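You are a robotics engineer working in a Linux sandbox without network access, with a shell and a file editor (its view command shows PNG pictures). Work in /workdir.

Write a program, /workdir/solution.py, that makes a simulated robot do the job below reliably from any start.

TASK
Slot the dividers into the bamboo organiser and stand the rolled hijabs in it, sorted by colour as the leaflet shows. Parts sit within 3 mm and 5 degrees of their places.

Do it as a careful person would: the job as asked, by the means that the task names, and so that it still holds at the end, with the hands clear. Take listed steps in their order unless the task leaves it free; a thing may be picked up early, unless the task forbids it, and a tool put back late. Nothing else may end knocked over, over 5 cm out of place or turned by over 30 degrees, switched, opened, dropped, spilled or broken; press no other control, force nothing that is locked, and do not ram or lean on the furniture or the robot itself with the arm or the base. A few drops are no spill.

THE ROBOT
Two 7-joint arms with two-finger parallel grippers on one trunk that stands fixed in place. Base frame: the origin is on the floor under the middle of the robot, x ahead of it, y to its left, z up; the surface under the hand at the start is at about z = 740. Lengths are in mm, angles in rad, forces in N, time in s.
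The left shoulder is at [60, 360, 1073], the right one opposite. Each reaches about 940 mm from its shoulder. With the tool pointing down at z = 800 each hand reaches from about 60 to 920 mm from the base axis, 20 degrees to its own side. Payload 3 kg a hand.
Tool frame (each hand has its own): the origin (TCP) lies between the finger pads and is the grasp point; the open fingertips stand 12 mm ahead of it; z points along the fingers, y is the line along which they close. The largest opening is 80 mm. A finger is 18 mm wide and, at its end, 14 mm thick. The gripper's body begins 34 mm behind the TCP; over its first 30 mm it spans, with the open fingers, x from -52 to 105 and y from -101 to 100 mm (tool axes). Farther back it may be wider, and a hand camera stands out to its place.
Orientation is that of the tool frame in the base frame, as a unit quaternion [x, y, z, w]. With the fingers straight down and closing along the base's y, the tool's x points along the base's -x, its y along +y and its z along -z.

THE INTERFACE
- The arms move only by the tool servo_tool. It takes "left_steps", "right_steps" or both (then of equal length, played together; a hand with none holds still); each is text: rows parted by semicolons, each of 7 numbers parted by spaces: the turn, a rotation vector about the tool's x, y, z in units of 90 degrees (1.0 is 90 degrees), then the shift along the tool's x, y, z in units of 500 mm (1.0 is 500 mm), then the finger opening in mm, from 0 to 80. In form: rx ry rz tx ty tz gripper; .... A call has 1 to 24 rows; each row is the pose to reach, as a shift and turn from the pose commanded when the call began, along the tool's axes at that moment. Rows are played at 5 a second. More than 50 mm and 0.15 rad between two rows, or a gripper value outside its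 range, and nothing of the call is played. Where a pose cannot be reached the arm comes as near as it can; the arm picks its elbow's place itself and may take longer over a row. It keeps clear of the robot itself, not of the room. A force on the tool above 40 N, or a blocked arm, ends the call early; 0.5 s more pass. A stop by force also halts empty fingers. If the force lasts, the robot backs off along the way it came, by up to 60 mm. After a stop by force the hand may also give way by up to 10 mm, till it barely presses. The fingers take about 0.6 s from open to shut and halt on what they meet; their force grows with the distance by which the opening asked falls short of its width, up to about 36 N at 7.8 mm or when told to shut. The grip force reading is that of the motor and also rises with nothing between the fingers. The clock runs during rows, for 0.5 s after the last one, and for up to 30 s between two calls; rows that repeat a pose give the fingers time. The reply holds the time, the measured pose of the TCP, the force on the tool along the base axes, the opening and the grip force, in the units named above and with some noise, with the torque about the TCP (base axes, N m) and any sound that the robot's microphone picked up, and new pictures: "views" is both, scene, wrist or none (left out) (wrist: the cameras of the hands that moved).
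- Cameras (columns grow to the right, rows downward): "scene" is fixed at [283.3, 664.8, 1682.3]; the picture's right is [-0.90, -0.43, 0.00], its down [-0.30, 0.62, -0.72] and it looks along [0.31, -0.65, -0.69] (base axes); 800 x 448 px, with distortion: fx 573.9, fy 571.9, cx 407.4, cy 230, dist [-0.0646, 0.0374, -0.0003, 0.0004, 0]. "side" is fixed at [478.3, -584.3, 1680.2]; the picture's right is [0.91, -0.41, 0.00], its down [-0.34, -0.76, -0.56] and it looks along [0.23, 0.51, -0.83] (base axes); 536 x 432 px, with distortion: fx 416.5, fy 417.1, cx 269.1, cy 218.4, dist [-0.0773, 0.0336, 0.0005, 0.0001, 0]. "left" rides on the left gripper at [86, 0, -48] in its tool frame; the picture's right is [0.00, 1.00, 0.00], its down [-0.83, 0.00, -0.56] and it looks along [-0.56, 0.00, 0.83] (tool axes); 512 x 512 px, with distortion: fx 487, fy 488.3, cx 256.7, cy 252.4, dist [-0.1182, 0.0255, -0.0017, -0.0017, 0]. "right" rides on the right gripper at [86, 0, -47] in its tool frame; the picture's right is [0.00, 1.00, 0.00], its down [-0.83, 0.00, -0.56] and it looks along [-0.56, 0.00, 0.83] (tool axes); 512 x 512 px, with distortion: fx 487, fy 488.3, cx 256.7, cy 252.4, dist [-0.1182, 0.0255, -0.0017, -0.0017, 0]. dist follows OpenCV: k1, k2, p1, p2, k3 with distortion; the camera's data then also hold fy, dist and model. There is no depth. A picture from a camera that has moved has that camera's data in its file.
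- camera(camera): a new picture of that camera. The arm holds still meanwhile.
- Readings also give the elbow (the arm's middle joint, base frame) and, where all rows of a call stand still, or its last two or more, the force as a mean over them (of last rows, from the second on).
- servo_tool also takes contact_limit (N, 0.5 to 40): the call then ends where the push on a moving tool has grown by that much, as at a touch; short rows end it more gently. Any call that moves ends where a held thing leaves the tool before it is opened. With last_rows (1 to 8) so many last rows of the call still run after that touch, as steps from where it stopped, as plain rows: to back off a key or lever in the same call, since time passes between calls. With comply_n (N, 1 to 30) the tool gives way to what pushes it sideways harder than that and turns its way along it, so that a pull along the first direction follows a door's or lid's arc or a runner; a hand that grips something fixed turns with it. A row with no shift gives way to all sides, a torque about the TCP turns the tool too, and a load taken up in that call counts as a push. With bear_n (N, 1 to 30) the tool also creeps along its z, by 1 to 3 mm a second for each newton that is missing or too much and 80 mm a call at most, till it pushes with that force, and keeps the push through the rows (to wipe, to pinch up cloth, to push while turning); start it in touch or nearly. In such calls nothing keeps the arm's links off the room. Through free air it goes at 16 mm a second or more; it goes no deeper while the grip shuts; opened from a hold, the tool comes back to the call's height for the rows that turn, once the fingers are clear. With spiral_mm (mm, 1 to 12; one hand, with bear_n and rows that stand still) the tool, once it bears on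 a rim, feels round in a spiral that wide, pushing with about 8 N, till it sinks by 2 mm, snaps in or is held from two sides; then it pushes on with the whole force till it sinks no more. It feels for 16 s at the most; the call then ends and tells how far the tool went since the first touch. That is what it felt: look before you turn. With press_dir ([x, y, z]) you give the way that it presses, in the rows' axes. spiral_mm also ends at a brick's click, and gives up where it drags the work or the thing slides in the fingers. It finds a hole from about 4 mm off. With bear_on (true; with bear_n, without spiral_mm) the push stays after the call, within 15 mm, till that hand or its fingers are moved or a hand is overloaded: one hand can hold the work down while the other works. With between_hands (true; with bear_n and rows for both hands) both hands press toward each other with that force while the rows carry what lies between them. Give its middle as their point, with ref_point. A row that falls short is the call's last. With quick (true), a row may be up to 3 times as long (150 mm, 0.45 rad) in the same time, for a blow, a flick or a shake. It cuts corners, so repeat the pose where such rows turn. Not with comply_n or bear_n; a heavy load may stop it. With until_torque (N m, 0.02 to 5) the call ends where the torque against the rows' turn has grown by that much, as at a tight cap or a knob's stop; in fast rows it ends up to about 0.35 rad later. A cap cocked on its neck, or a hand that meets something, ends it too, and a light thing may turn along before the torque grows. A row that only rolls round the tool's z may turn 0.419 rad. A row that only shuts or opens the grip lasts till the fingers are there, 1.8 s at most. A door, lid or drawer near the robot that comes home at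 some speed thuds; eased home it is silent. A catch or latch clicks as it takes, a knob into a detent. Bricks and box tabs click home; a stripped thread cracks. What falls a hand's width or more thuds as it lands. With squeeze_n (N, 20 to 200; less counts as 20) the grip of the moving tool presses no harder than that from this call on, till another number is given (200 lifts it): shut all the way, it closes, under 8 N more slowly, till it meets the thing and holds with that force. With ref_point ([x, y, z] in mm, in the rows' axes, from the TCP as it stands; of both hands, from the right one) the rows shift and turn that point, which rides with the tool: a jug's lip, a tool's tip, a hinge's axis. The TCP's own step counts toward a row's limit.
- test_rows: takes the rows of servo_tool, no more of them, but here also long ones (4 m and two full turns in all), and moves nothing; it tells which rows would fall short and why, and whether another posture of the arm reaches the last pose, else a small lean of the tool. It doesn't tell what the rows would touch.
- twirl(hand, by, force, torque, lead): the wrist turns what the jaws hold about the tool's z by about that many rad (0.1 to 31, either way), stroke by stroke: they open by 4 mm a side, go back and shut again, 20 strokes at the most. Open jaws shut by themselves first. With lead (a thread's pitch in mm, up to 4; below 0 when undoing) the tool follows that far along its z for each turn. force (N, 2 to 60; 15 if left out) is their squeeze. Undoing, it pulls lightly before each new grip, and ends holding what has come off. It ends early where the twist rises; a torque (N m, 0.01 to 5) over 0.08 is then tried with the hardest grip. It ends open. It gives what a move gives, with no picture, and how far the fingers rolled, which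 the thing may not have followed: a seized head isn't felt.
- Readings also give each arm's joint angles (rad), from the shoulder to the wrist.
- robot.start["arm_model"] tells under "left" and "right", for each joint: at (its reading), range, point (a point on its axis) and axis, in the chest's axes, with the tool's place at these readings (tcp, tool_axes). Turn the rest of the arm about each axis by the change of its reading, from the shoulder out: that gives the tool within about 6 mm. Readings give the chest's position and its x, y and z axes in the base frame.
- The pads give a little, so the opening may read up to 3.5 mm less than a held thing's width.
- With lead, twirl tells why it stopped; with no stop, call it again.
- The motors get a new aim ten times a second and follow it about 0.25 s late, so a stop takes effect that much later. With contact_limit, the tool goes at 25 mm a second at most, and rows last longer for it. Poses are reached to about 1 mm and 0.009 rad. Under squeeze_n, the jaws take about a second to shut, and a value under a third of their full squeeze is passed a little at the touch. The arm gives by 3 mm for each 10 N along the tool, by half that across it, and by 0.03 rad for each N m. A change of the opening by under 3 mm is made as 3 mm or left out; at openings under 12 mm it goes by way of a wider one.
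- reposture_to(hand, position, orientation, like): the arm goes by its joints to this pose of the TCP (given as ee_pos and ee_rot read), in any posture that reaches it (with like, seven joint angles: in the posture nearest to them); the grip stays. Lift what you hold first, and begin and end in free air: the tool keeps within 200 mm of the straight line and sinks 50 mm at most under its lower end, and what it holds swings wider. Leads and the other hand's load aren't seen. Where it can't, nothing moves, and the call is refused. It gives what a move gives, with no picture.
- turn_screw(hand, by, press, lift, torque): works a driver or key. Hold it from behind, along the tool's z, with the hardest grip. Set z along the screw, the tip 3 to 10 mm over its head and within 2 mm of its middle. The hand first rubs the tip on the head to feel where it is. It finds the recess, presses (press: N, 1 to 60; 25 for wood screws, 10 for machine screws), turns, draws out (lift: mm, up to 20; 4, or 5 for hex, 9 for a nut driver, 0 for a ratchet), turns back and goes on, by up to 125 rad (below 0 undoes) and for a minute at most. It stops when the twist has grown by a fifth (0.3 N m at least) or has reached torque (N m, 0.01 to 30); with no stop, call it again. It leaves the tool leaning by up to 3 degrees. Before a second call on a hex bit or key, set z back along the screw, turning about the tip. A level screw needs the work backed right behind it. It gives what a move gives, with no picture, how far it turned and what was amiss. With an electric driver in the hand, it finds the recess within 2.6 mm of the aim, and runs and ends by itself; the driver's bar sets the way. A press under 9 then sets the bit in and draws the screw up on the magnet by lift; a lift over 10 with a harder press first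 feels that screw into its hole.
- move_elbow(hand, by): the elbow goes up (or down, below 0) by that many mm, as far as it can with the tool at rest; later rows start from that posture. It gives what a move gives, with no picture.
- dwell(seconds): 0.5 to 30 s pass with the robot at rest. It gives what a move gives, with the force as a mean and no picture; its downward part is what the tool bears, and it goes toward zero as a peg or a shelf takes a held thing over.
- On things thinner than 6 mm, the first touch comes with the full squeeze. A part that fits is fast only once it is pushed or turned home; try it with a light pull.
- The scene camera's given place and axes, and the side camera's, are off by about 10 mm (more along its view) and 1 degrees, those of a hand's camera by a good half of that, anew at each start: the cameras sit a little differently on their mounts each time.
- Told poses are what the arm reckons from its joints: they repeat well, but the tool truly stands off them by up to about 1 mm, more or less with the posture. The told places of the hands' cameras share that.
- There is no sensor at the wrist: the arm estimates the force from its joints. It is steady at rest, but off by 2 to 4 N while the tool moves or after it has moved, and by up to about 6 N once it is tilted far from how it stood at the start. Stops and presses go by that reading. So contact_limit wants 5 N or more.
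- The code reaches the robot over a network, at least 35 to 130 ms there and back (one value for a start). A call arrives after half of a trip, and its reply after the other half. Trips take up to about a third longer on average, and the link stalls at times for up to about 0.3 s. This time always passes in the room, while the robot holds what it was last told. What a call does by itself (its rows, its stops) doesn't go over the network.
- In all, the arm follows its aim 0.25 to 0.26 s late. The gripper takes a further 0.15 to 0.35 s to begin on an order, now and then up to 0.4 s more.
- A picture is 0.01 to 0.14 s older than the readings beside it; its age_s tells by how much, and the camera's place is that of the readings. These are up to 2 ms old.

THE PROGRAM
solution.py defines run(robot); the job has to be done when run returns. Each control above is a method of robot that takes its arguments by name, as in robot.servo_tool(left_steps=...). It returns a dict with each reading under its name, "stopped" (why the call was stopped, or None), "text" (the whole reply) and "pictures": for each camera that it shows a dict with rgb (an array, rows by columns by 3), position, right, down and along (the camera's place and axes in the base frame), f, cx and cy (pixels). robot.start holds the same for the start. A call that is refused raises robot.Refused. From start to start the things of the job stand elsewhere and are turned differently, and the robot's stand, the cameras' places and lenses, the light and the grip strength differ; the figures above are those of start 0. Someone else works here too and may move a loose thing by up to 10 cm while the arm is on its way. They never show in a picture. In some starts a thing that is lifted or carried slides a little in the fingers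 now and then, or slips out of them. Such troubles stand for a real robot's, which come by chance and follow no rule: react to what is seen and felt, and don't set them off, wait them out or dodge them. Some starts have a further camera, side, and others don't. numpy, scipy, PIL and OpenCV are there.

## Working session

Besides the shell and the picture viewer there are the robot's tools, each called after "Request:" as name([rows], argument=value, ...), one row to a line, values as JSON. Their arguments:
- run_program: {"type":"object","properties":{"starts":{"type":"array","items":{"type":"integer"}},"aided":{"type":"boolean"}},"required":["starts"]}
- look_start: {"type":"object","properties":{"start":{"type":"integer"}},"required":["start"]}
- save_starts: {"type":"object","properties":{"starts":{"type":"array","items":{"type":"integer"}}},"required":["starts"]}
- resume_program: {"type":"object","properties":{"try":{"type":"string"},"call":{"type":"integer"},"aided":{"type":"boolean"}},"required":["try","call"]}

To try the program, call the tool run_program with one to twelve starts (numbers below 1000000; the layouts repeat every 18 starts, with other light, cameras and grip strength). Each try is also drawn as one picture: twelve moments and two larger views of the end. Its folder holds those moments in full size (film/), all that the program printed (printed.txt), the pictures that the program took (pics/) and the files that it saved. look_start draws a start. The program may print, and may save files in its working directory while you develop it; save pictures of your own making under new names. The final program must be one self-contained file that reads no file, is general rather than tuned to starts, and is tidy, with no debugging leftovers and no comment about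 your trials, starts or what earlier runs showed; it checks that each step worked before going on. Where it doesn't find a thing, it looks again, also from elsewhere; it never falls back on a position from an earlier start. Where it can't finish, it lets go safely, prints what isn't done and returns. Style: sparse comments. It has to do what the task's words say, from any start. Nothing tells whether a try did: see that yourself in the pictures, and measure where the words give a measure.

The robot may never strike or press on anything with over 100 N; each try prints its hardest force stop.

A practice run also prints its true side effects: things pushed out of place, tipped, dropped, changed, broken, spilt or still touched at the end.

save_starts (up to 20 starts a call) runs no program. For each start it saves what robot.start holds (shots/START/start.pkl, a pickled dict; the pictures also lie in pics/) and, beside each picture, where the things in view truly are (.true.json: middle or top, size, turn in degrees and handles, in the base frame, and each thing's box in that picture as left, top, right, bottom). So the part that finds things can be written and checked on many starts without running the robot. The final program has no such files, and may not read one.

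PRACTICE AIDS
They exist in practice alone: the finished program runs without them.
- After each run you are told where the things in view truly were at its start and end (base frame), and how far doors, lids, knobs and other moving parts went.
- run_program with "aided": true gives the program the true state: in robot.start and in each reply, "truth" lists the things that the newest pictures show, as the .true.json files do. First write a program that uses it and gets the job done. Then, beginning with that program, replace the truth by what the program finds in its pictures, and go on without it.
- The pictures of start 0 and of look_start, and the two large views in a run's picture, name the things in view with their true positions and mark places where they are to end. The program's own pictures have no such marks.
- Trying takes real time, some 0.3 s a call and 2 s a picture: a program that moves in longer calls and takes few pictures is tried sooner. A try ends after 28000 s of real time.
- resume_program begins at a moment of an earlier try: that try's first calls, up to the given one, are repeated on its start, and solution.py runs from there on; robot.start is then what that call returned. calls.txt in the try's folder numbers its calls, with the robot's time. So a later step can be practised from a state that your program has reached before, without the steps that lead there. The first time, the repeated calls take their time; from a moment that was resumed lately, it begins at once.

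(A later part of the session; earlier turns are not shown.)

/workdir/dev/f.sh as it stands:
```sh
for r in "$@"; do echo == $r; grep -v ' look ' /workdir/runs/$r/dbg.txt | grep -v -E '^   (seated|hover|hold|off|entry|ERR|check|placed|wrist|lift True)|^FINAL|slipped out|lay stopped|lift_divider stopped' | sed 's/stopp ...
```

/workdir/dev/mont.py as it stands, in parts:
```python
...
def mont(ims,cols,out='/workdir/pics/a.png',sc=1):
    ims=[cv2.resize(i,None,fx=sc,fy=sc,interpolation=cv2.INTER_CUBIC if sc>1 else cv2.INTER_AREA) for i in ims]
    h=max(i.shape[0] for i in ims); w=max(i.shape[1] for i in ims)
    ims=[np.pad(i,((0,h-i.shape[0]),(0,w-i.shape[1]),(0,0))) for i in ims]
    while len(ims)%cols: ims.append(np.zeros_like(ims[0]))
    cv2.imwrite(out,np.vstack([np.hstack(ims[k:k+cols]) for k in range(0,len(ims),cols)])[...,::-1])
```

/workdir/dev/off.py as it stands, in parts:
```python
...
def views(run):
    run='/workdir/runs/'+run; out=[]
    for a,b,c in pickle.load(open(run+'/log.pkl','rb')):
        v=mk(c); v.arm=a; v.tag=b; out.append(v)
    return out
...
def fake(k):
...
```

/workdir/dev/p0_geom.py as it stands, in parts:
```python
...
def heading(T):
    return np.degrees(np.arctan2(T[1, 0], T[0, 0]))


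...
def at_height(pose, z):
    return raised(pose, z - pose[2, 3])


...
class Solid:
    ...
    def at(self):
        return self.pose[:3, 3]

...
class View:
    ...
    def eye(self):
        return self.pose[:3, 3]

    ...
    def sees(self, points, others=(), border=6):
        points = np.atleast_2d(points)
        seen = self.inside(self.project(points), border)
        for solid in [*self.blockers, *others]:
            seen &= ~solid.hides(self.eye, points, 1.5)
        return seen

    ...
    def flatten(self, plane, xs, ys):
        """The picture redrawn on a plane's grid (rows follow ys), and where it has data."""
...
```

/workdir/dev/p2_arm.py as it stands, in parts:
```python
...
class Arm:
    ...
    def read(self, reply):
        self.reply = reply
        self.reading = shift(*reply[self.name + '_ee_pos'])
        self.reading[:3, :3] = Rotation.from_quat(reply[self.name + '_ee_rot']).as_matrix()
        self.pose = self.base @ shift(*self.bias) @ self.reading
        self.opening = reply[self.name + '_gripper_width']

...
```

```bash
cd /workdir; sh dev/f.sh 033_start5 033_start6 033_start8 033_start0 | head -150
```

```text
== 033_start5
   FORCED 0 1 [805.5 164.6 912.5]
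   found [806.8 147.2 775.4] 0
   lift False [806.8 147.2 775.4] 0 left 4.1 0 [ 0.  0. -1.] -16.0
   FORCED 1 1 [833.3 164.5 911.8]
   found [785.7 132.2 758.5] 109
   lift False [785.7 132.2 758.5] 109 left 12.3 None [ 0. -1. -0.] -64.0
   edges 26.8 [-0.6 -2.8 12.1]
  NOTE slot (True,) the grip missed it 
   found [778.6 130.3 755.2] 115
   lift False [778.6 130.3 755.2] 115 left 24.4 None [0.  0.9 0.4] 64.00096597582122
   edges 22.6 [ 0.2 -0.7  8.4]
  NOTE slot (True,) the grip missed it 
   found [779.6 131.3 754.1] 114
   lift False [779.6 131.3 754.1] 114 left 25.3 None [-0.  -0.9  0.4] -96.00701025491026
   edges 19.8 [ 1.9 -1.9 26.3]
  NOTE slot (True,) the grip missed it 
   found [777.2 132.5 755.3] 116
   lift False [777.2 132.5 755.3] 116 left 17.5 None [0.  1.  0.1] 96.0
   edges 0.0 [-3.4  0.3  8. ]
  NOTE slot (True,) the grip missed it 
   found [761.  128.3 742.1] 90
   lift False [761.  128.3 742.1] 90 left 12.6 None [ 0.  1. -0.] 64.0
   edges 0.0 [-0.1 -0.4 12. ]
  NOTE slot (True,) the grip missed it 
   found [760.9 128.4 742.1] 90
   lift False [760.9 128.4 742.1] 90 left 12.8 None [ 0. -1. -0.] -80.0
   edges 0.0 [-1.1 -0.3 23.1]
  NOTE slot (True,) the grip missed it 
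   found [760.9 128.2 742. ] 90
   lift False [760.9 128.2 742. ] 90 left 14.7 None [ 0.3 -1.  -0. ] -64.0
   edges 0.0 [-0.1  3.4 12.5]
  NOTE slot (True,) the grip missed it 
Not done: slotting divider 2, slotting divider 3, slotting divider 4, slotting divider 5, standing the green hijab, standing the t
== 033_start6
   FORCED 0 1 [779.4  97.6 881.7]
   found [778.4  92.9 759.7] 89
   found [769.3  92.7 760. ] 89
   lift False [769.3  92.7 760. ] 89 left 14.9 None [ 0.3 -1.  -0. ] 64.0
   edges 56.9 [ 1.6 -2.4  7.4]
   FORCED 2 2 [ 744.2 -154.2  912.4]
   found [ 752.6 -153.8  760.5] 90
   found [ 756.4 -154.8  760.6] 90
   lift False [ 756.4 -154.8  760.6] 90 right 16.9 None [0.  1.  0.1] 64.0
   edges 56.4 [-0.6  0.1  2.1]
      8   NOTE slot (False,) it can't be handed over 
Not done: slotting divider 4, slotting divider 5, standing the green hijab, standing the teal hijab, standing the blue hijab, stan
== 033_start8
   FORCED 0 1 [819.2 173.8 882.7]
   found [835.8 155.2 778.7] 40
  NOTE slot (True,) it wasn't found 
   found [835.7 155.  779.2] 39
  NOTE slot (True,) it wasn't found 
   found [836.  155.2 779.1] 41
  NOTE slot (True,) it wasn't found 
   found [836.  155.3 779.3] 41
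  NOTE slot (True,) it wasn't found 
   found [836.  155.2 779.3] 41
  NOTE slot (True,) it wasn't found 
   found [835.9 155.4 779.1] 40
  NOTE slot (True,) it wasn't found 
   found [835.9 155.2 779.2] 40
  NOTE slot (True,) it wasn't found 
Not done: slotting divider 1, slotting divider 2, slotting divider 3, slotting divider 4, slotting divider 5, standing the green h
== 033_start0
   FORCED 0 2 [805.9  49.  912.8]
   found [784.2  51.6 766.7] 23
   lift False [784.2  51.6 766.7] 23 left 13.0 12 [ 0.1 -0.  -1. ] 16.0
  !! call 81 left reach stopped: touch [765.   68.9 805.3] [-1.5, 0.6, 2.7] 17.6  [0.122, 1.007, 0.414, 1.312, -0.731, 0.836, -0.8
  NOTE slot (True,) the left hand was held up 
   found [786.   52.8 766.9] 25
   lift False [786.   52.8 766.9] 25 left 6.7 3 [ 0.  0. -1.] 16.0
  NOTE slot (True,) it has been moved 
   found [774.3  54.  742.3] 90
   found [774.6  54.  742. ] 90
   lift False [774.6  54.  742. ] 90 left 11.8 None [ 0. -1. -0.] -64.0
   edges 0.0 [ 0.8 -1.1 23.7]
  NOTE slot (True,) the grip missed it 
   found [774.3  54.  742.2] 90
   lift False [774.3  54.  742.2] 90 left 12.9 None [ 0. -1. -0.] -80.0
   edges 0.0 [-0.9  1.  23.3]
  NOTE slot (True,) the grip missed it 
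   found [774.3  54.  742.2] 90
   lift False [774.3  54.  742.2] 90 left 13.2 None [ 0.  1. -0.] 96.0
   edges 57.0 [ 0.5 -0.4  6.4]
   FORCED 2 1 [ 792.5 -209.8  911.7]
   found [ 791.7 -211.5  775.1] 0
   lift False [ 791.7 -211.5  775.1] 0 right 4.8 0 [ 0.  0. -1.] 0.0
   FORCED 3 1 [ 827.2 -210.5  911.7]
   found [ 827.5 -210.8  775.1] 0
   lift False [ 827.5 -210.8  775.1] 0 right 4.9 0 [ 0.  0. -1.] 0.0
   FORCED 4 1 [ 850.1 -211.3  911.3]
   found [ 824.  -208.1  760.1] 89
   lift False [ 824.  -208.1  760.1] 89 right 11.4 None [ 0. -1. -0.] 64.0
   edges 56.8 [ 0.1 -0.4  7.8]
   found [ 850.  -264.8  759.2] 89
  NOTE slot (False,) it wasn't found 
   found [ 850.2 -264.9  759. ] 89
  NOTE slot (False,) it wasn't found 
   found [ 850.  -264.9  759.2] 89
  NOTE slot (False,) it wasn't found 
   found [ 850.1 -264.8  759.2] 89
  NOTE slot (False,) it wasn't found 
   found [ 850.2 -264.7  759.1] 89
  NOTE slot (False,) it wasn't found 
   found [ 850.2 -264.8  759.1] 89
  NOTE slot (False,) it wasn't found 
Not done: slotting divider 5, standing the green hijab, standing the teal hijab, standing the blue hijab, standing the purple hija
```

```bash
cd /workdir; cat dev/p2_arm.py; grep -n "^def \|^class " dev/p1_vision.py dev/p1b_fallen.py; sed -n '/^class Divider/,/^class Roll/p' dev/p1_vision.py; sed -n '/^def find_racked/,/^def [a-z_]*(/p' dev/p1_vision.py | head -80
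```

```text
# ---------------------------------------------------------------- the arms

FLIP = np.diag([-1.0, 1.0, -1.0, 1.0])


def tool(at, yaw=0.0, pitch=0.0, lean=0.0):
    """Fingers down; pitch tips them away from the camera, lean towards one finger."""
    return shift(*at) @ turn('z', yaw) @ turn('x', lean) @ turn('y', -pitch) @ FLIP


def hand_points(opening):
    """Points over the fingers, and over the hand's lower surface and the wrist, in the tool frame."""
    def patch(xs, ys, zs):
        return np.array(list(itertools.product(xs, ys, zs)), float)

    across = np.linspace(-1, 1, 5)
    inner = opening / 2
    fingers = np.vstack([patch(9.5 * across, [inner, inner + 7, inner + 14], [12, 4, -4]),
                         patch(11 * across[::2], [inner + 20], [-12]),
                         patch(11 * across[::2], [inner + 26], [-21])])
    body = np.vstack([patch(18 * across, np.linspace(-92, 92, 19), [-33]),
                      patch(21 * across, [-102, 102], [-43, -62]),
                      patch([-24, 24], np.linspace(-100, 100, 11), [-62]),
                      patch([-52, -40, -29], [-22, 0, 22], [-39]),
                      patch([-52], [-22, 0, 22], [-60, -82]),
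                      patch([92], [-13, 0, 13], [-41]), patch([73], [-13, 13], [-54]),
                      patch([112], [-13, 13], [-64]),
                      patch([-42, 42], [-42, 42], [-110, -160, -210, -260])])
    return np.vstack([fingers, fingers * [1, -1, 1]]), body


def finger_solids(pose, opening):
    return [Solid(pose @ shift(0, s * (opening / 2 + out), z), half)
            for s in (-1, 1) for out, z, half in ((8, 3, (10, 8, 10)), (14, -20, (13, 13, 15)))]


def hand_solids(pose, opening):
    return finger_solids(pose, opening) + [
        Solid(pose @ shift(z=-66), (26, 102, 33)), Solid(pose @ shift(-35, 0, -70), (18, 23, 32)),
        Solid(pose @ shift(72, 0, -72), (42, 18, 32)), Solid(pose @ shift(z=-190), (58, 58, 92), True)]


class Trouble(Exception):
    """A step didn't work out; it may be tried again."""


class Dropped(Trouble):
    def __init__(self, thing):
        super().__init__('it slipped out of the fingers')
        self.thing = thing


class Arm:
    def __init__(self, robot, name):
        self.robot, self.name = robot, name
        self.side = 1 if name == 'left' else -1
        self.home = tool((520, self.side * 490, 1080))
        self.base, self.mount, self.bias = np.eye(4), np.eye(4), np.zeros(3)
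        self.held = self.in_hand = self.held_width = self.came_from = None
        self.sightings = []
        model = robot.start['arm_model'][name]
        chest = shift(*robot.start['chest position'])
        chest[:3, :3] = np.array(robot.start['chest axes']).T
        joints = carry(chest, model['point'])
        self.shoulder = joints[0]
        self.span = np.linalg.norm(joints[3] - joints[0]) + np.linalg.norm(joints[5] - joints[3])
        self.read(robot.start)
        wrist = carry(inv(self.pose), joints[5])
        self.wrist_back, self.wrist_out = -wrist[2], np.hypot(wrist[0], wrist[1])
        self.aim = self.pose
        self.grip = min(self.opening, 80.0)
        self.camera = inv(self.pose) @ View(self.picture()).told

    def read(self, reply):
        self.reply = reply
        self.reading = shift(*reply[self.name + '_ee_pos'])
        self.reading[:3, :3] = Rotation.from_quat(reply[self.name + '_ee_rot']).as_matrix()
        self.pose = self.base @ shift(*self.bias) @ self.reading
        self.opening = reply[self.name + '_gripper_width']

    def picture(self):
        return self.robot.camera(camera=self.name)['pictures'][self.name]

    def roll(self, pose):
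        """The wrist's last joint at this pose, in degrees."""
        out = pose[:3, 3] - self.wrist_back * pose[:3, 2] - self.shoulder
        bearing = np.degrees(np.arctan2(out @ pose[:3, 1], -out @ pose[:3, 0]))
        return wrap(45 - self.side * bearing) - 45

    def spare_reach(self, pose):
        """By how many mm the arm could stretch further; below 0 the pose is out of reach."""
        out = pose[:3, 3] - self.wrist_back * pose[:3, 2] - self.shoulder
        axial = out @ pose[:3, 2]
        stretch = np.hypot(axial, np.sqrt(max(out @ out - axial ** 2, 0)) - self.wrist_out)
        if not -195 < self.roll(pose) < 108:
            return -100.0
        return min(self.span - stretch, stretch - 250)

    def wrists(self, pose):
        """Where the middle of the wrist may be at this pose, as the elbow swings."""
        x, y, _ = carry(inv(pose), self.shoulder)
        angles = np.arctan2(y, x) + np.array([-0.6, 0, 0.6])
        return carry(pose, np.c_[self.wrist_out * np.cos(angles), self.wrist_out * np.sin(angles),
                                 np.full(3, -self.wrist_back)])

    def between(self, a, b, step):
        """Poses from a to b; the hand turns the way round that the wrist allows."""
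        def yaw(pose):
            level = pose[:3, :3] @ FLIP[:3, :3]
            return np.degrees(np.arctan2(level[1, 0] - level[0, 1], level[0, 0] + level[1, 1]))

        swing = wrap(yaw(b) - yaw(a))
        swing += 360 * round((self.side * (self.roll(b) - self.roll(a)) - swing) / 360)
        rest = Rotation.from_matrix(a[:3, :3].T @ turn('z', -swing)[:3, :3] @ b[:3, :3]).as_rotvec()
        angle = np.hypot(np.radians(swing), np.linalg.norm(rest))
        n = int(max(1, np.ceil(np.linalg.norm(b[:3, 3] - a[:3, 3]) / step), np.ceil(angle / 0.125)))
        poses = []
        for k in np.arange(1, n + 1) / n:
            pose = turn('z', k * swing) @ a @ twist([0, 0, 0, *(k * rest)])
            pose[:3, 3] = a[:3, 3] + k * (b[:3, 3] - a[:3, 3])
            if angle > 0.25:
                lack = min(self.spare_reach(a), self.spare_reach(b), 15) - self.spare_reach(pose)
                pose[:2, 3] += unit((self.shoulder - pose[:3, 3])[:2]) * np.clip(1.3 * lack, 0, 40)
            poses.append(pose)
        return poses

    def rows(self, poses):
        steps = [untwist(inv(self.aim) @ pose) for pose in poses]
        return ';'.join(' '.join('%.6f' % v for v in (*(s[3:] / (np.pi / 2)), *(s[:3] / 500), self.grip))
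                        for s in steps)

    def move(self, *stops, grip=None, step=45.0, rest=0, **options):
        """Goes through the given poses; False where the arm was stopped or fell short."""
        if grip is not None:
            self.grip = float(np.clip(grip, 0, 80))
        poses = [self.aim]
        for stop in stops:
            poses += self.between(poses[-1], stop, step)
        poses = poses[1:] + [poses[-1]] * (rest if stops else max(rest, 1))
        may_correct = bool(stops) and not options
        while poses:
            batch, poses = poses[:22], poses[22:]
            self.read(self.robot.servo_tool(**{self.name + '_steps': self.rows(batch)}, **options))
            miss = apart(self.pose, batch[-1])
            stopped = self.reply['stopped'] or ''
            pressed = np.linalg.norm(self.reply[self.name + '_ft_force']) > 12
            arrived = (not stopped and 'short by' not in self.reply['text']
                       and miss[0] < (8 if pressed else 25) and miss[1] < 5)
            self.aim = batch[-1] if arrived and miss[0] < 4 else self.pose
            if self.held and ('left the tool' in stopped or self.opening < self.held_width - 2.5):
                self.held.pose = self.pose @ self.in_hand
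                lost, self.held = self.held, None
                raise Dropped(lost)
            if not arrived:
                return False
            if miss[0] >= 4 and not pressed and (poses or may_correct):
                may_correct, poses = may_correct and bool(poses), batch[-1:] * 2 + poses
        return True

    def settle(self, pose, within=0.4):
        """Works off what the arm's last move fell short of this pose."""
        for _ in range(3):
            if np.linalg.norm((pose - self.pose)[:2, 3]) < within:
                break
            self.aim = self.pose
            self.move(pose, rest=1)

    def rebase(self, offset, views):
        """Shifts this arm's reckoning, and its views, to agree with the other arm's."""
        change = shift(*offset)
        self.base, self.aim, self.pose = (change @ pose for pose in (self.base, self.aim, self.pose))
        for view in views:
            view.pose = change @ view.pose

    def take(self, thing):
        self.held, self.in_hand, self.held_width = thing, inv(self.pose) @ thing.pose, self.opening
        self.came_from = thing.pose

    def release(self, opening):
        self.held.pose = self.pose @ self.in_hand
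        self.held = None
        self.move(grip=opening)

    def ease(self):
        """Lifts an elbow that has drifted sideways, before the shoulder winds up."""
        if 0.6 < abs(self.reply[self.name + '_joint angles'][2]) < 1.55:
            self.read(self.robot.move_elbow(hand=self.name, by=200))

    def look(self):
        view = View(self.picture())
        self.sightings.append((self.reading, view.told))
        view.pose = self.base @ view.told @ self.mount
        view.tool = self.base @ view.told @ inv(self.camera)
        view.blockers = finger_solids(view.tool, self.opening)
        self.aim = self.pose = view.tool
        if self.held:
            self.held.pose = view.tool @ self.in_hand
        return view

    def align_readings(self):
        """Tells the camera's place on the hand from the steady error in the tool's readings."""
        tools, cameras = (np.array(poses) for poses in zip(*self.sightings))
        design = [np.c_[pose[:3, :3], np.eye(3)] for pose in tools] + [np.c_[np.zeros((3, 3)), 0.2 * np.eye(3)]]
        x = np.linalg.lstsq(np.vstack(design), np.r_[(cameras - tools)[:, :3, 3].ravel(), 0, 0, 0], rcond=None)[0]
        self.camera[:3, :3] = Rotation.from_matrix((inv(tools) @ cameras)[:, :3, :3]).mean().as_matrix()
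        self.camera[:3, 3], self.bias = x[:3], x[3:]

    def aimed(self, target, distance, yaw, pitch):
        pose = tool((0, 0, 0), yaw, pitch)
        camera = pose @ self.camera
        pose[:3, 3] = target - distance * camera[:3, 2] - camera[:3, 3]
        return pose

    def viewpoint(self, target, distance, yaw=0.0, pitch=-15.0):
        """A pose within reach, as like the wished one as may be, whose camera looks at the target."""
        for dyaw, dpitch in sorted(itertools.product(range(-90, 91, 15), range(-10, 46, 5)),
                                   key=lambda d: abs(d[0]) / 4 + abs(d[1])):
            pose = self.aimed(target, distance, yaw + dyaw, pitch + dpitch)
            if self.spare_reach(pose) > 15 and pose[2, 3] > TRAVEL - 20:
                return pose
        return None
dev/p1_vision.py:5:class Tray(Solid):
dev/p1_vision.py:31:class Divider(Solid):
dev/p1_vision.py:65:class Roll(Solid):
dev/p1_vision.py:96:def visible_edges(view, thing, others):
dev/p1_vision.py:102:def search_edges(views, thing, ranges, others=()):
dev/p1_vision.py:124:def match_edges(view, thing, others, reach):
dev/p1_vision.py:131:def edge_gaps(view, pose, match, camera=None):
dev/p1_vision.py:136:def tempered(gaps):
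dev/p1_vision.py:141:def fit_edges(views, thing, slack, others=(), reaches=(3.5, 2.5)):
dev/p1_vision.py:159:def span(half, step):
dev/p1_vision.py:166:def calibrate(whole, partial, tray):
dev/p1_vision.py:199:def yellowness(rgb):
dev/p1_vision.py:203:def edge_vectors(rgb, blur):
dev/p1_vision.py:212:def edge_field(views, xs, ys, blur, weight=lambda flat: 1):
dev/p1_vision.py:222:def scan_lines(field, res, yaws, lines):
dev/p1_vision.py:245:def find_tray(views):
dev/p1_vision.py:259:def label_evidence(views, tray, others):
dev/p1_vision.py:277:def guess_racked(views, is_long, taken):
dev/p1_vision.py:303:def find_racked(views, is_long, taken, others):
dev/p1_vision.py:323:def spiral_match(flat, res):
dev/p1_vision.py:338:def shade(rgb):
dev/p1_vision.py:344:def find_tops(view, z):
dev/p1_vision.py:363:def find_leaflet(pairs):
dev/p1b_fallen.py:5:def colour_share(view, typical):
dev/p1b_fallen.py:20:def pointing(at, axis):
dev/p1b_fallen.py:26:def guess_rolls(views, typical, others, near, count):
dev/p1b_fallen.py:59:def fit_roll(views, pose, others):
dev/p1b_fallen.py:69:def top_evidence(views, roll):
dev/p1b_fallen.py:81:def find_fallen_roll(views, typical, others, near):
dev/p1b_fallen.py:93:def edge_support(view, field, points, tangents):
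dev/p1b_fallen.py:101:class NewEdges:
dev/p1b_fallen.py:138:def find_lines(edges, others):
dev/p1b_fallen.py:166:def guess_dividers(edges, is_long, others):
dev/p1b_fallen.py:200:def fit_divider(views, pose, is_long, others):
dev/p1b_fallen.py:210:def plain_face(views, divider, others):
dev/p1b_fallen.py:218:def find_fallen_divider(views, is_long, others):
class Divider(Solid):
    """x runs along it; a long one has its notches on top, a short one below."""

    def __init__(self, pose, is_long):
        super().__init__(pose, LONG_HALF if is_long else SHORT_HALF)
        self.is_long, self.racked = is_long, False
        self.notches = sorted(SHORT_GROOVES if is_long else LONG_GROOVES)
        self.notched_edge = 1 if is_long else -1

    def face(self):
        """Points spread over its middle plane."""
        return carry(self.pose, self.half * list(itertools.product(np.linspace(-1, 1, 21), [0], (-1, 0, 1))))

    def edges(self, eye):
        hx, hy, hz = self.half
        eye = carry(inv(self.pose), eye)
        near = hy if eye[1] > 0 else -hy
        lines = []
        for edge, y in itertools.product((-1, 1), (-hy, hy)):
            cuts = [-hx - 2, *(self.notches if edge == self.notched_edge else ()), hx + 2]
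            if edge * eye[2] > hz or (y == near and abs(eye[1]) > 15):
                lines += [[(a + 6, y, edge * hz), (b - 6, y, edge * hz)] for a, b in zip(cuts, cuts[1:])]
        points, tangents = along_lines(lines or [[(-hx, near, 0), (hx, near, 0)]], 5)
        if abs(eye[1]) > 25:
            lines = [[(x, near, 5 - hz), (x, near, hz - 3)] for x in (-hx, hx)]
            lines += [[(n + x, near, self.notched_edge), (n + x, near, self.notched_edge * (hz - 5))]
                      for n in self.notches for x in (-2.5, 2.5)]
            more = along_lines(lines, 3)
        else:
            ends = [-hx, hx] + [n + x for n in self.notches for x in (-4.7, 4.7) if self.is_long]
            more = along_lines([[(x, -0.9, hz), (x, 0.9, hz)] for x in ends], 0.3)
        return np.vstack([points, more[0]]), np.vstack([tangents, more[1]])


class Roll(Solid):
def find_racked(views, is_long, taken, others):
    """Dividers of one kind that stand across the table, clear of the taken places, the nearest first."""
    guesses, found = guess_racked(views, is_long, taken), []
    for _ in range(3):
        fits = []
        for pose in [p for _, p in guesses if all(d.distance(p[:3, 3]) > 20 for d in found)][:8]:
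            divider = Divider(pose, is_long)
            search_edges(views, divider, {0: span(8, 1), 1: span(3, 0.5), 5: span(0.02, 0.01)}, others + found)
            share, visible = fit_edges(views, divider, FLAT, others + found)
            ends = carry(divider.pose, divider.half * [(-1, 0, 1), (1, 0, 1)])
            whole = np.any([view.inside(view.project(ends)) for view in views], 0).all()
            if share > 0.77 and visible > 80 and whole:
                fits.append((share * visible ** 0.5, divider))
        if not fits:
            break
        found.append(max(fits, key=lambda fit: fit[0])[1])
        found[-1].racked = True
    return sorted(found, key=lambda divider: divider.at[0])


def spiral_match(flat, res):
```

```bash
cd /workdir; ls runs/033_start5 | head -20; ls runs/033_start5/pics | tail -12; cat /tmp/m.py; cat dev/off.py | head -60; cat dev/dbg.py
```

```text
calls.pkl
calls.txt
dbg.txt
film
film.png
log.pkl
pics
printed.txt
solution.py
331_left.json
331_left.png
333_left.json
333_left.png
335_left.json
335_left.png
338_left.json
338_left.png
347_left.json
347_left.png
349_left.json
349_left.png
import sys,glob,cv2,numpy as np,os
sys.path.insert(0,'/workdir/dev'); from mont import mont
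run=sys.argv[1]; lo,hi=int(sys.argv[2]),int(sys.argv[3]); cols=int(sys.argv[4]); sc=float(sys.argv[5])
fs=[f for f in glob.glob(f'/workdir/runs/{run}/pics/*.png') if lo<=int(os.path.basename(f).split('_')[0])<=hi]
fs.sort(key=lambda f:int(os.path.basename(f).split('_')[0]))
ims=[]
for f in fs:
    im=cv2.imread(f)[...,::-1].copy(); cv2.putText(im,os.path.basename(f)[:-4],(5,30),0,1,(255,0,0),2); ims.append(im)
mont(ims,cols,sc=sc); print(len(ims))
for f in ('p0_geom','p1_vision','p1b_fallen','p2_arm','p3_scene','p4_job'): exec(compile(open(f'/workdir/dev/{f}.py').read(),f,'exec'))
import pickle,sys,glob,time,json,types; sys.path.insert(0,'/workdir/dev'); from mont import mont
np.set_printoptions(precision=2,suppress=True,linewidth=200)
def mk(d):
    v=View.__new__(View); v.__dict__.update(d)
    if v.rgb.ndim<3: v.rgb=cv2.imdecode(v.rgb,1)
    v.rgb=v.rgb.astype('f4'); v.blockers=[b if isinstance(b,Solid) else Solid(*b) for b in v.blockers]
    if 'mount' in d: v.pose=d.get('base',np.eye(4))@v.told@v.mount
    return v
def load(run):
    L,t=pickle.load(open(run+'/log.pkl','rb')); return [(a,b,mk(c)) for a,b,c in L],t
def views(run):
    run='/workdir/runs/'+run; out=[]
    for a,b,c in pickle.load(open(run+'/log.pkl','rb')):
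        v=mk(c); v.arm=a; v.tag=b; out.append(v)
    return out
def show(vs,cols=4,sc=.75): mont([getattr(v,'rgb',v).astype('u1') for v in vs],cols,sc=sc)
def draw(v,thing,others=(),im=None,col=(255,0,0),sc=1):
    im=cv2.resize(v.rgb.astype('u1'),None,fx=sc,fy=sc,interpolation=cv2.INTER_CUBIC) if im is None else im
    p,_=visible_edges(v,thing,others)
    for q in v.project(carry(thing.pose,p)): cv2.circle(im,tuple(np.rint(((q+.5)*sc-.5)*16).astype(int)),12,col,-1,cv2.LINE_AA,4)
    return im
RUNS=['runs/005_start14']+sorted(glob.glob('runs/006_*'))
def layout(k):
    things=[]
    for f in glob.glob(f'/workdir/shots/{k}/**/*.true.json',recursive=True):
        j=json.load(open(f)); j=j if isinstance(j,list) else j.get('things',j)
        for t in j:
            if not any(t['name']==u['name'] and t['centre']==u['centre'] for u in things): things.append(t)
    return things
def fake(k):
    r=types.SimpleNamespace(start=pickle.load(open(f'/workdir/shots/{k}/start.pkl','rb'))); r.camera=lambda camera:r.start; job=Job(r); T=layout(k); sc=job.scene
    P=lambda t:shift(*t['centre'])@turn('z',t['yaw'])
    sc.tray=Tray(P([t for t in T if t['name']=='bamboo organiser'][0]))
    sc.rolls=[Roll(shift(*t['centre'])) for t in T if t['name']=='rolled hijab']
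    sc.spare=sorted([Divider(P(t),'long' in t['name']) for t in T if 'divider' in t['name']],key=lambda d:(not d.is_long,d.at[0]))
    foot=845 if max(d.at[0] for d in sc.spare)<835 else 896
    sc.leaflet=Solid(shift(foot,0,740)@turn('y',30)@shift(50),(50,1000,400))
    return job
def scene_at(run,k,v):
    job=fake(k); sc=job.scene; sc.tray=Tray(v.tray[0]); sc.tray.dividers=list(v.tray[1]); sc.leaflet=Solid(v.leaflet,sc.leaflet.half); sc.spare=[]
    sc.rolls=[]
    for p,c in v.rolls:
        r=Roll(p); r.colour=c; sc.rolls.append(r)
    return job


import pickle, traceback, sys
np.set_printoptions(precision=1, suppress=True, linewidth=200)
_LOG = []; _CALLS = []
_look, _run, _move = Arm.look, run, Arm.move
class _Spy:
    def __init__(self, robot): self._r = robot; self.last = None; self.n = 0
    def __getattr__(self, k):
        v = getattr(self._r, k)
        if k in ('start', 'Refused'): return v
        def f(**a):
            self.n += 1; self.last = r = v(**a)
            for arm in (_JOB[0].arms if hasattr(_JOB[0], 'arms') else ()):
                if arm.held is not None and arm.name + '_ee_pos' in r:
                    _CALLS.append((self.n, r['time'], arm.name, type(arm.held).__name__, arm.in_hand, r[arm.name + '_ee_pos'], r[arm.name + '_ee_rot'], r[arm.name + '_gripper_width'], r['stopped'], r.get('truth'), [l for l in r['text'].split('\n') if 'sound' in l or 'hear' in l]))
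            return r
        return f
def _dlook(self):
    v = _look(self)
    d = dict(v.__dict__); d['rgb'] = cv2.imencode('.png', v.rgb.astype('u1'))[1]
    d['blockers'] = [(b.pose, b.half, b.is_round) for b in v.blockers]
    d['held'] = None if self.held is None else (type(self.held).__name__, self.held.half, self.in_hand)
    d['truth'] = self.robot.last.get('truth'); d['call'] = self.robot.n; d['opening'] = self.opening
    d['mount'] = self.mount; d['base'] = self.base; d['camera'] = self.camera
    sc = _JOB[0].scene
    d['tray'] = None if sc.tray is None else (sc.tray.pose, list(sc.tray.dividers))
    d['leaflet'] = sc.leaflet and sc.leaflet.pose
    d['rolls'] = [(r.pose, r.colour) for r in sc.rolls]
    print('  #%d look %s call %d %s' % (len(_LOG), self.name, self.robot.n, sys._getframe(1).f_code.co_name), np.round(self.reply[self.name + '_joint angles'], 1))
    _LOG.append((self.name, sys._getframe(1).f_code.co_name, d))
    return v
def _dmove(self, *a, **k):
    ok = _move(self, *a, **k)
    if not ok: print('  !! call', self.robot.n, self.name, sys._getframe(1).f_code.co_name, 'stopped:', self.reply['stopped'], self.pose[:3, 3], self.reply[self.name + '_ft_force'], self.opening, '' if self.reply['stopped'] else [l for l in self.reply['text'].split('\n') if ':' not in l[:20] or 'short' in l][:2], self.reply[self.name + '_joint angles'])
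    return ok
Arm.look, Arm.move = _dlook, _dmove
_JOB = []
_init = Job.__init__
def _dinit(self, robot): _JOB.append(self); _init(self, robot)
Job.__init__ = _dinit
def _true_err(job, truth, colour):
    tt = [t for t in truth if 'organ' in t['name']]
    if not tt: return None
    T = job.scene.tray.pose.copy(); T[:3, 3] = tt[0]['centre']; T = T @ shift(0, 1, 0)
    c = CELLS[colour][:3, 3]; c = np.r_[np.round(c[:2] / 32) * 32, c[2]]
    e = [carry(inv(T), t['centre']) - c for t in truth if 'roll' in t['name']]
    e = min(e, key=np.linalg.norm)
    return e[:2] if np.linalg.norm(e) < 20 else None
_release = Arm.release
def _drelease(self, opening):
    job = _JOB[0]; self._pred = carry(inv(job.scene.tray.pose), (self.pose @ self.in_hand)[:3, 3]); self._rot = (inv(job.scene.tray.pose) @ self.pose)[:2, :2]
    job._last = self
    return _release(self, opening)
Arm.release = _drelease
_stand = Job.stand
def _dstand(self, colour):
    try: _stand(self, colour)
    finally:
        r = self.scene.roll(colour); truth = self.arms[0].robot.last.get('truth')
        if r is not None and self.scene.tray.covers(r.at) and not self.holder() and truth:
            c = np.round(CELLS[colour][:2, 3] / 32) * 32; a = self._last; t = _true_err(self, truth, colour)
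            print('   ERR', colour, a.name, *np.round(np.r_[a._pred[:2] - c, carry(inv(self.scene.tray.pose), r.at)[:2] - c, (np.nan, np.nan) if t is None else t, a._rot.ravel()], 2))
Job.stand = _dstand
def run(robot):
    out = sys.stdout; sys.stdout = open('dbg.txt', 'w')
    try: _run(_Spy(robot))
    except Exception: traceback.print_exc(file=sys.stdout)
    try:
        job = _JOB[0]; errs = {}
        if job.arms[0].robot.last.get('truth') is not None:
            for yaw, dx in ((0, -75), (0, 75)):
                at = carry(job.scene.tray.pose, (dx, 0, 32)); job.view(job.nearer(job.scene.tray.at), at, 240, yaw, -25)
                for c in CELLS:
                    e = _true_err(job, job.arms[0].robot.last.get('truth'), c)
                    if e is not None: errs[c] = round(float(np.linalg.norm(e)), 1)
            print('FINAL', len(errs), max(errs.values(), default=None))
    except Exception: traceback.print_exc(file=sys.stdout)
    finally: pickle.dump(_LOG, open('log.pkl', 'wb'))
    pickle.dump(_CALLS, open('calls.pkl', 'wb'))
    sys.stdout.close(); sys.stdout = out
    print(''.join([l for l in open('dbg.txt') if 'Not done' in l or 'FINAL' in l or 'Error' in l or 'NOTE' in l][-4:])[:400], end='')
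    print('END', _JOB[0].arms[0].reply['time'], _JOB[0].arms[1].reply['time'])
```

```bash
cd /workdir; grep -n " look " runs/033_start5/dbg.txt | sed -n '12,24p' | cut -c1-60; python3 /tmp/m.py 033_start5 300 349 4 0.75
```

```text
12:  #11 look right call 28 view [ 0.4  0.2  0.3  2.  -0.2  
13:  #12 look right call 30 view [ 0.4  0.8  0.3  0.9 -0.3  
14:  #13 look right call 32 view [ 0.1  0.6  0.5  1.3 -0.4  
15:  #14 look right call 34 view [ 0.4  0.8  0.1  1.1 -0.1  
16:  #15 look right call 36 view [ 0.2  0.7  0.1  1.1 -0.1  
17:  #16 look right call 38 view [ 0.1  0.7  0.1  0.9 -0.   
18:  #17 look right call 40 view [ 0.1 -0.   0.2  2.   0.1  
19:  #18 look left call 43 view [ 0.3  0.5  0.1  1.5 -0.   1
20:  #19 look left call 45 view [0.3 0.8 0.1 0.9 0.2 1.8 0.7
22:  #20 look left call 48 pinch [ 0.1  1.   0.3  1.1 -0.2  
26:  #21 look left call 61 view [0.3 0.8 0.3 0.9 0.1 1.8 0.8
27:  #22 look left call 63 view [ 0.4  0.7  0.1  1.  -0.1  1
28:  #23 look left call 65 view [ 0.1  0.6  0.2  1.2 -0.1  1
16
```

View /workdir/pics/a.png

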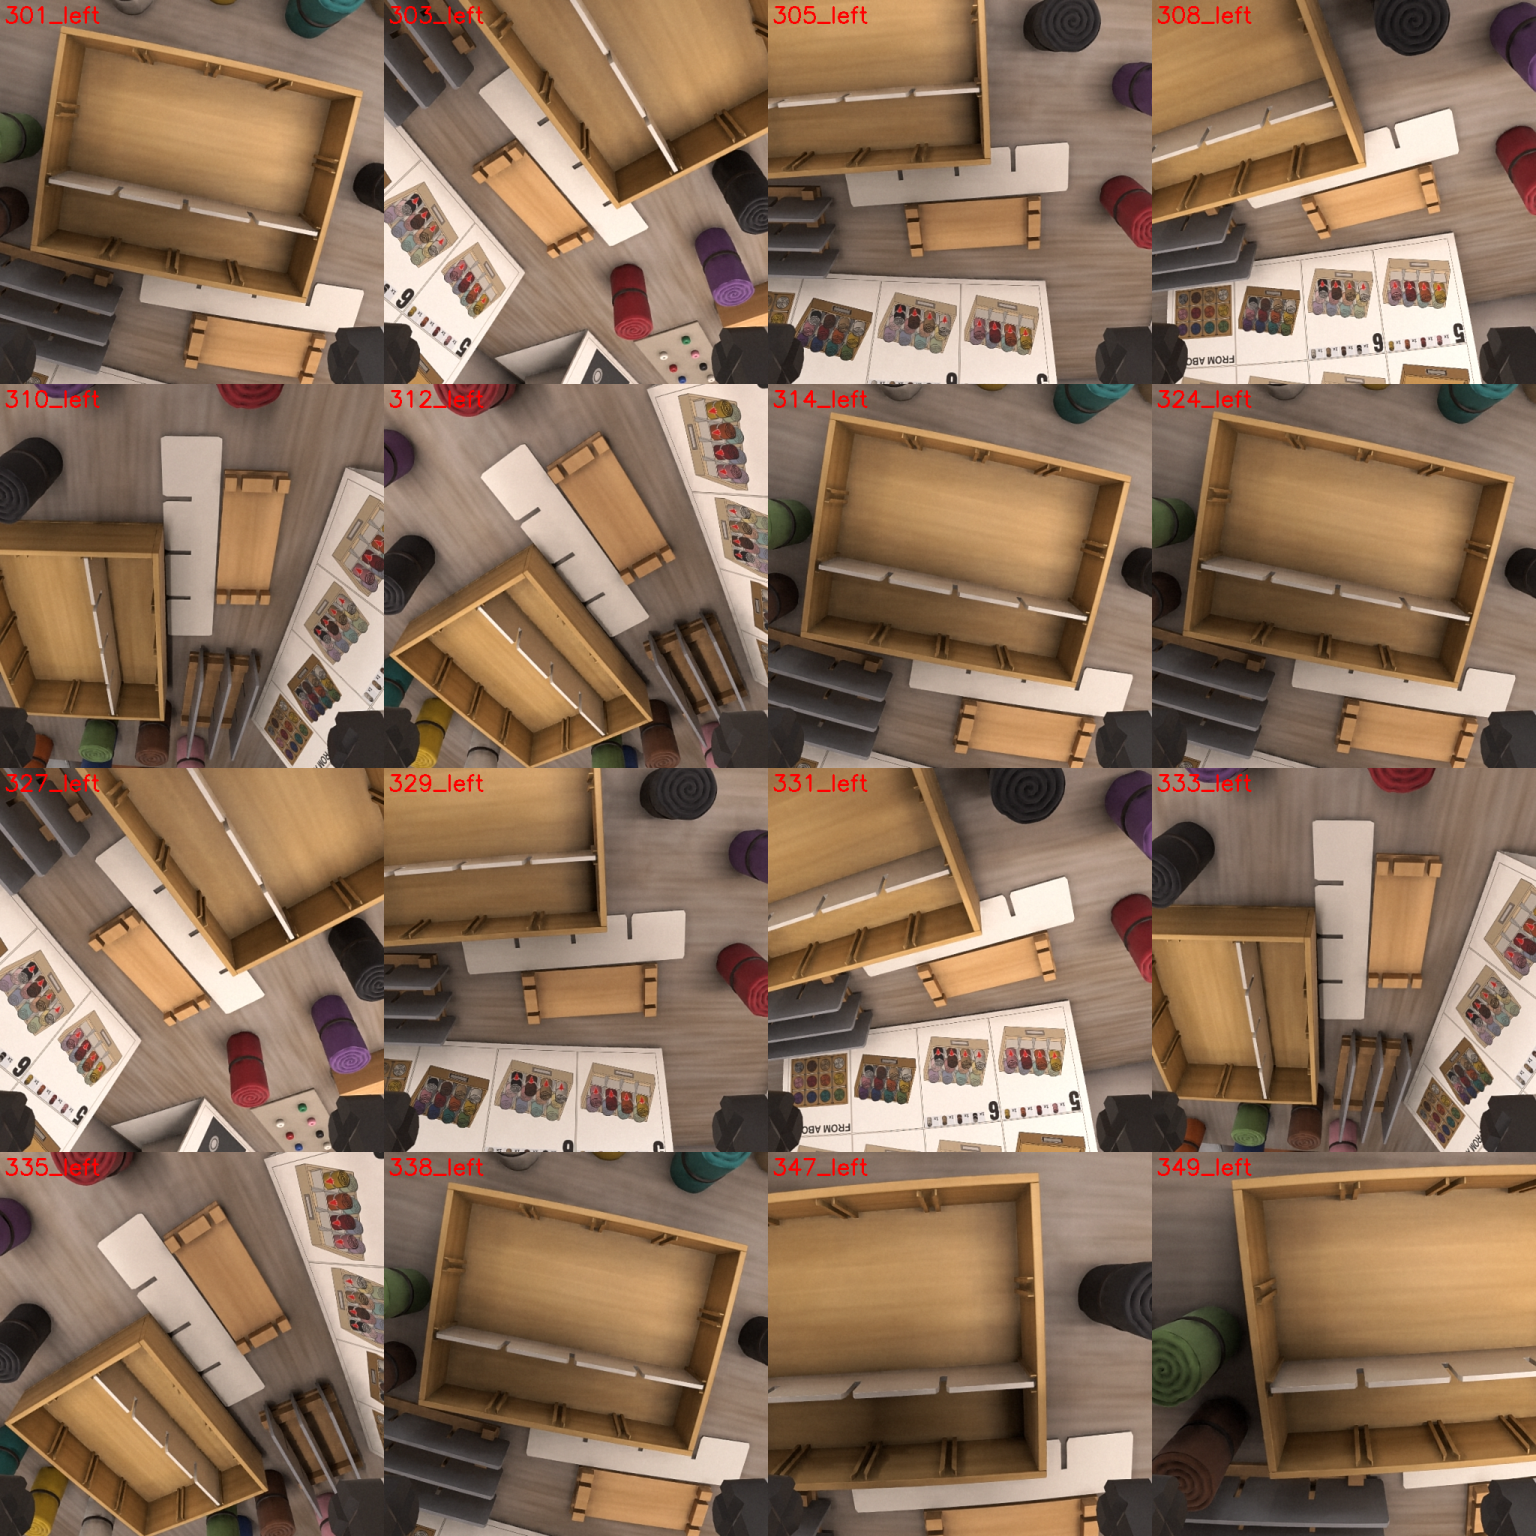

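```bash
cd /workdir; cat > /tmp/r.py <<'E'
exec(open('/workdir/dev/off.py').read())
V=views('033_start5'); job=fake(5)
for d in job.scene.spare: print(d.is_long,d.at,heading(d.pose))
L=[d for d in job.scene.spare if d.is_long][0]; S=[d for d in job.scene.spare if not d.is_long][0]
cands=[v for v in V[-30:] if v.arm=='left']
ims=[]
def fl(v,D,z):
    P=at_height(D.pose,z); xs=np.arange(-120,120,.33); ys=np.arange(-110,110,.33)
    im,_=v.flatten(P,xs,ys); im=im.astype('u1').copy()
    for x in range(-120,121,20): cv2.line(im,(int((x+120)*3),0),(int((x+120)*3),im.shape[0]),(0,0,255) if x==0 else (0,255,255),1)
    for y in range(-100,111,20): cv2.line(im,(0,int((y+110)*3)),(im.shape[1],int((y+110)*3)),(0,0,255) if y==0 else (0,255,255),1)
    return im
v=min(cands,key=lambda v:np.linalg.norm(v.eye[:2]-L.at[:2])); print(v.eye)
w=min(V[:22],key=lambda v:np.linalg.norm(v.eye[:2]-S.at[:2])+1000*(not v.sees(S.at)[0])); print(w.eye)
mont([fl(v,L,758),fl(w,S,758)],2,sc=1)
E
python3 /tmp/r.py
```

```text
True [809. 149. 775.] -86.0
True [844. 151. 775.] -86.0
False [ 792. -110.  775.] -90.0
False [ 827. -110.  775.] -90.0
False [ 862. -110.  775.] -90.0
[ 886.12  193.22 1139.39]
[ 673.5  -126.1  1086.32]
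```

View /workdir/pics/a.png

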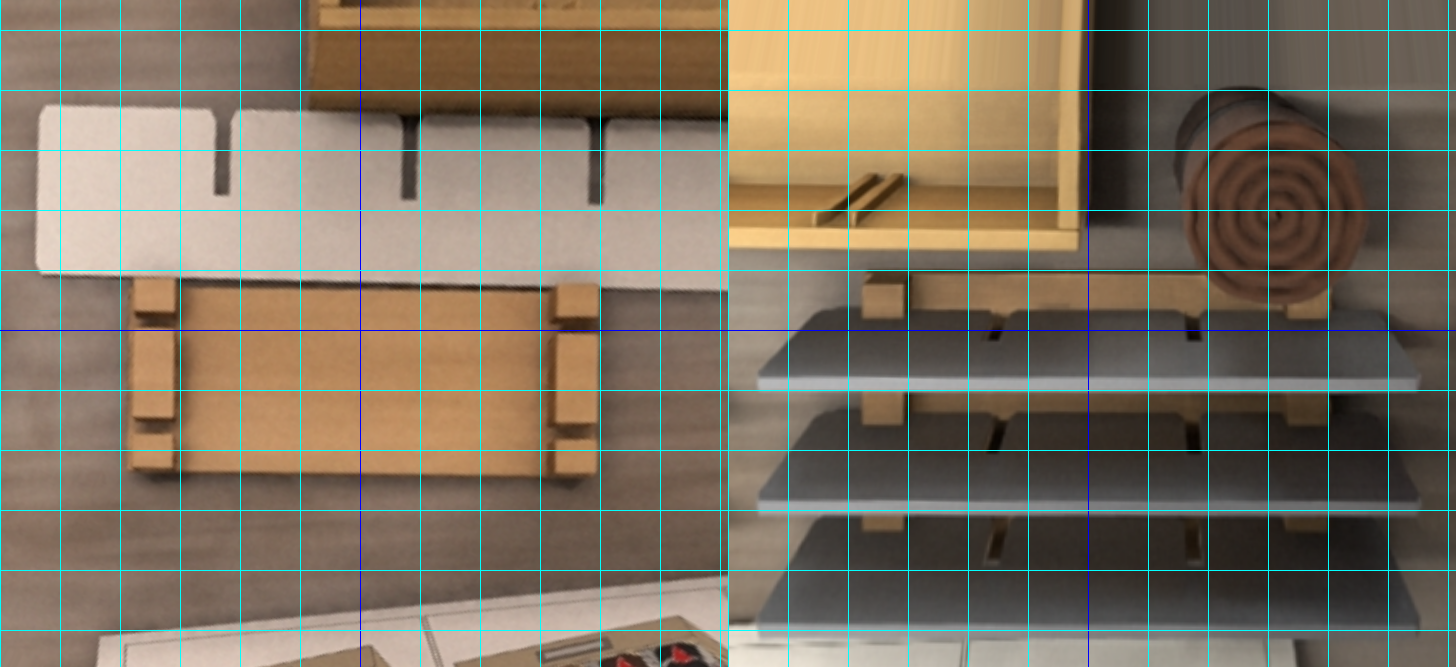

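```bash
cd /workdir; grep -v " look " runs/033_start0/dbg.txt | grep -n -A8 "FORCED 4" | cut -c1-220; grep -n " look " runs/033_start0/dbg.txt | tail -75 | head -12 | cut -c1-50; grep -v " look " runs/033_start6/dbg.txt | grep -A8 "FORCED 2" | cut -c1-200; cat dev/p1b_fallen.py | sed -n '198,230p'
```

```text
79:   FORCED 4 1 [ 850.1 -211.3  911.3]
80-  NOTE slot (False,) it slipped out of the fingers 
81-   seated 0.23 172 [ 0.   0.6 15.1  0.   0.7  0. ]
82-   found [ 824.  -208.1  760.1] 89
83-  !! call 414 right lay stopped: stopped in row 14 (right hand): the force on the tool changed by as much as was asked; the commanded pose now lies on the row's line, as far along as the tool got [ 570.5 -280.3  815.1
84-   lift False [ 824.  -208.1  760.1] 89 right 11.4 None [ 0. -1. -0.] 64.0
85-  !! call 431 right lift_divider stopped: stopped in row 15 (right hand): the force on the tool changed by as much as was asked; the commanded pose now lies on the row's line, as far along as the tool got [ 818.7 -272
86-   edges 56.8 [ 0.1 -0.4  7.8]
87-  NOTE slot (False,) it slipped out of the fingers 
254:  #161 look right call 487 view [ 0.1  0.6  0.
255:  #162 look right call 489 view [ 0.3  0.7  0.
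256:  #163 look right call 491 view [ 0.3  0.8  0.
257:  #164 look right call 493 view [-0.1  0.5  0.
258:  #165 look right call 495 view [-0.   0.7  0.
259:  #166 look left call 498 view [ 0.1  0.8  0.5
260:  #167 look left call 500 view [ 0.1  0.8  0.5
261:  #168 look left call 502 view [-0.1  0.6  0.5
262:  #169 look left call 504 view [-0.1  0.6  0.5
264:  #170 look right call 508 view [0.2 0.7 0.3 1
265:  #171 look right call 510 view [ 0.3  0.7  0.
266:  #172 look right call 512 view [ 0.1  0.6  0.
   FORCED 2 2 [ 744.2 -154.2  912.4]
  NOTE slot (False,) it slipped out of the fingers 
   seated 0.33 96 [ 0.   0.  12.6  0.   2.6  0. ]
   found [ 752.6 -153.8  760.5] 90
   lift True [ 790.2 -162.3  775. ] 0 right 6.3 0 [ 0.  0. -1.] 0.0
   hover right 0.97 70 0.0 0
   hold 0.85 101
   off [-6.2 -0.8  1.7 -0.1  0.5  0.1]
   hold 0.9 100


def fit_divider(views, pose, is_long, others):
    """The share of the outline borne out by a divider near this pose, and that divider."""
    divider = Divider(pose, is_long)
    search_edges(views, divider, {1: span(4, 1), 2: span(4, 1), 3: span(0.12, 0.04),
                                  4: span(0.03, 0.01), 5: span(0.03, 0.01)}, others)
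    search_edges(views, divider, {0: span(8, 0.5)}, others)
    share, visible = fit_edges(views, divider, (3, 3, 3, 0.08, 0.03, 0.03), others)
    return share * min(1, visible / 200), divider


def plain_face(views, divider, others):
    """Whether the views show, where this divider would be, a face that isn't bamboo."""
    hx = divider.half[0]
    points = carry(divider.pose, list(itertools.product(np.linspace(10 - hx, hx - 10, 14), [0], (-20, -7, 7, 20))))
    colours = np.vstack([view.sample(view.project(points))[view.sees(points, others)] for view in views])
    return len(colours) > 40 and np.percentile(yellowness(colours), 65) < 0.55


def find_fallen_divider(views, is_long, others):
    edges, poses, fits = [NewEdges(view, others) for view in views], [], []
    for _, pose in guess_dividers(edges, is_long, others):
        if (len(poses) < 10 and all(apart(pose, p)[0] > 4 or abs(pose[:3, 2] @ p[:3, 2]) < 0.99 for p in poses)
                and plain_face(views, Divider(pose, is_long), others)):
            poses.append(pose)
    for pose, flip in itertools.product(poses, (0, 180)):
        share, divider = fit_divider(views, pose @ turn('x', flip), is_long, others)
        if share > 0.76 and clearance(divider.face(), others) > -8 and plain_face(views, divider, others):
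            fits.append((share + np.mean([e.outline(divider) for e in edges]), divider))
    merit, divider = max(fits, key=lambda fit: fit[0], default=(0, None))
    return divider if merit > 1.12 else None
```

```bash
cd /workdir; cat dev/exS.py; for s in 0 1 3 5 6 8; do echo "== $s"; grep -E "FORCED|slipped|found|look" runs/033_start$s/dbg.txt | awk '/FORCED/{f=$0} /slipped/{s=1; next} /look/{if(s){print f, "| first look", $1, $5; s=0}}' | cut -c1-100; done; sh dev/f.sh 033_start1 033_start3 | grep -E "==|found|FORCED" | uniq | head -30
```

```text
_SEATED, _LOST = 4, (790, -110, 800)
_survey = Job.survey
def _xsurvey(self):
    _survey(self); sc = self.scene
    sc.tray.dividers = [(g, LONG_HALF if l else SHORT_HALF) for l, g in GROOVES[:_SEATED]]
    sc.spare = []
    if _SEATED < 4: self.find_divider(False)
    print('   spare', [d.at for d in sc.spare])
    sc.lost_dividers = [np.array(_LOST, float)]
Job.survey = _xsurvey
_slot = Job.slot
def _xslot(self, is_long, groove):
    if not any(g is groove for g, _ in self.scene.tray.dividers): _slot(self, is_long, groove)
Job.slot = _xslot
Job.stand = Job.check_rolls = lambda *a: None
_ainit = Arm.__init__
def _xinit(self, robot, name):
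    _ainit(self, robot, name)
    m = robot.start['arm_model'][name]
    w = np.array(m['tool_axes']) @ (np.array(m['point'][5]) - m['tcp'])
    self.wrist_back, self.wrist_out = -w[2], np.hypot(w[0], w[1])
    print('   wrist', self.wrist_back, self.wrist_out)
Arm.__init__ = _xinit
== 0
   FORCED 0 2 [805.9  49.  912.8] | first look #21 63
   FORCED 2 1 [ 792.5 -209.8  911.7] | first look #89 282
   FORCED 3 1 [ 827.2 -210.5  911.7] | first look #106 337
   FORCED 4 1 [ 850.1 -211.3  911.3] | first look #125 397
   FORCED 4 1 [ 850.1 -211.3  911.3] | first look #138 438
== 1
   FORCED 0 2 [756.8  93.9 912. ] | first look #21 61
== 3
   FORCED 0 2 [808.3 209.1 912.4] | first look #21 61
   FORCED 1 1 [848.5 224.2 912.3] | first look #44 145
== 5
   FORCED 0 1 [805.5 164.6 912.5] | first look #21 61
   FORCED 1 1 [833.3 164.5 911.8] | first look #38 119
== 6
   FORCED 0 1 [779.4  97.6 881.7] | first look #21 61
   FORCED 2 2 [ 744.2 -154.2  912.4] | first look #52 164
== 8
   FORCED 0 1 [819.2 173.8 882.7] | first look #21 62
== 033_start1
   FORCED 0 2 [756.8  93.9 912. ]
   found [730.7  82.5 751. ] 108
   found [728.6  82.6 742.3] 90
   found [728.6  82.5 742.2] 90
   found [728.6  82.6 742.1] 90
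   found [728.7  82.6 742.3] 90
   found [728.7  82.5 742. ] 90
   found [728.5  82.6 742.2] 90
   found [728.2  82.7 742.1] 90
== 033_start3
   FORCED 0 2 [808.3 209.1 912.4]
   found [791.6 187.5 755.2] 73
   FORCED 1 1 [848.5 224.2 912.3]
   found [774.7 194.1 742.4] 91
   found [774.6 194.1 742.3] 91
   found [774.5 193.9 742.4] 91
   found [774.6 193.7 742.5] 91
   found [774.6 193.9 742.4] 91
   found [774.6 193.9 742.6] 90
   found [774.5 193.9 742.6] 90
```

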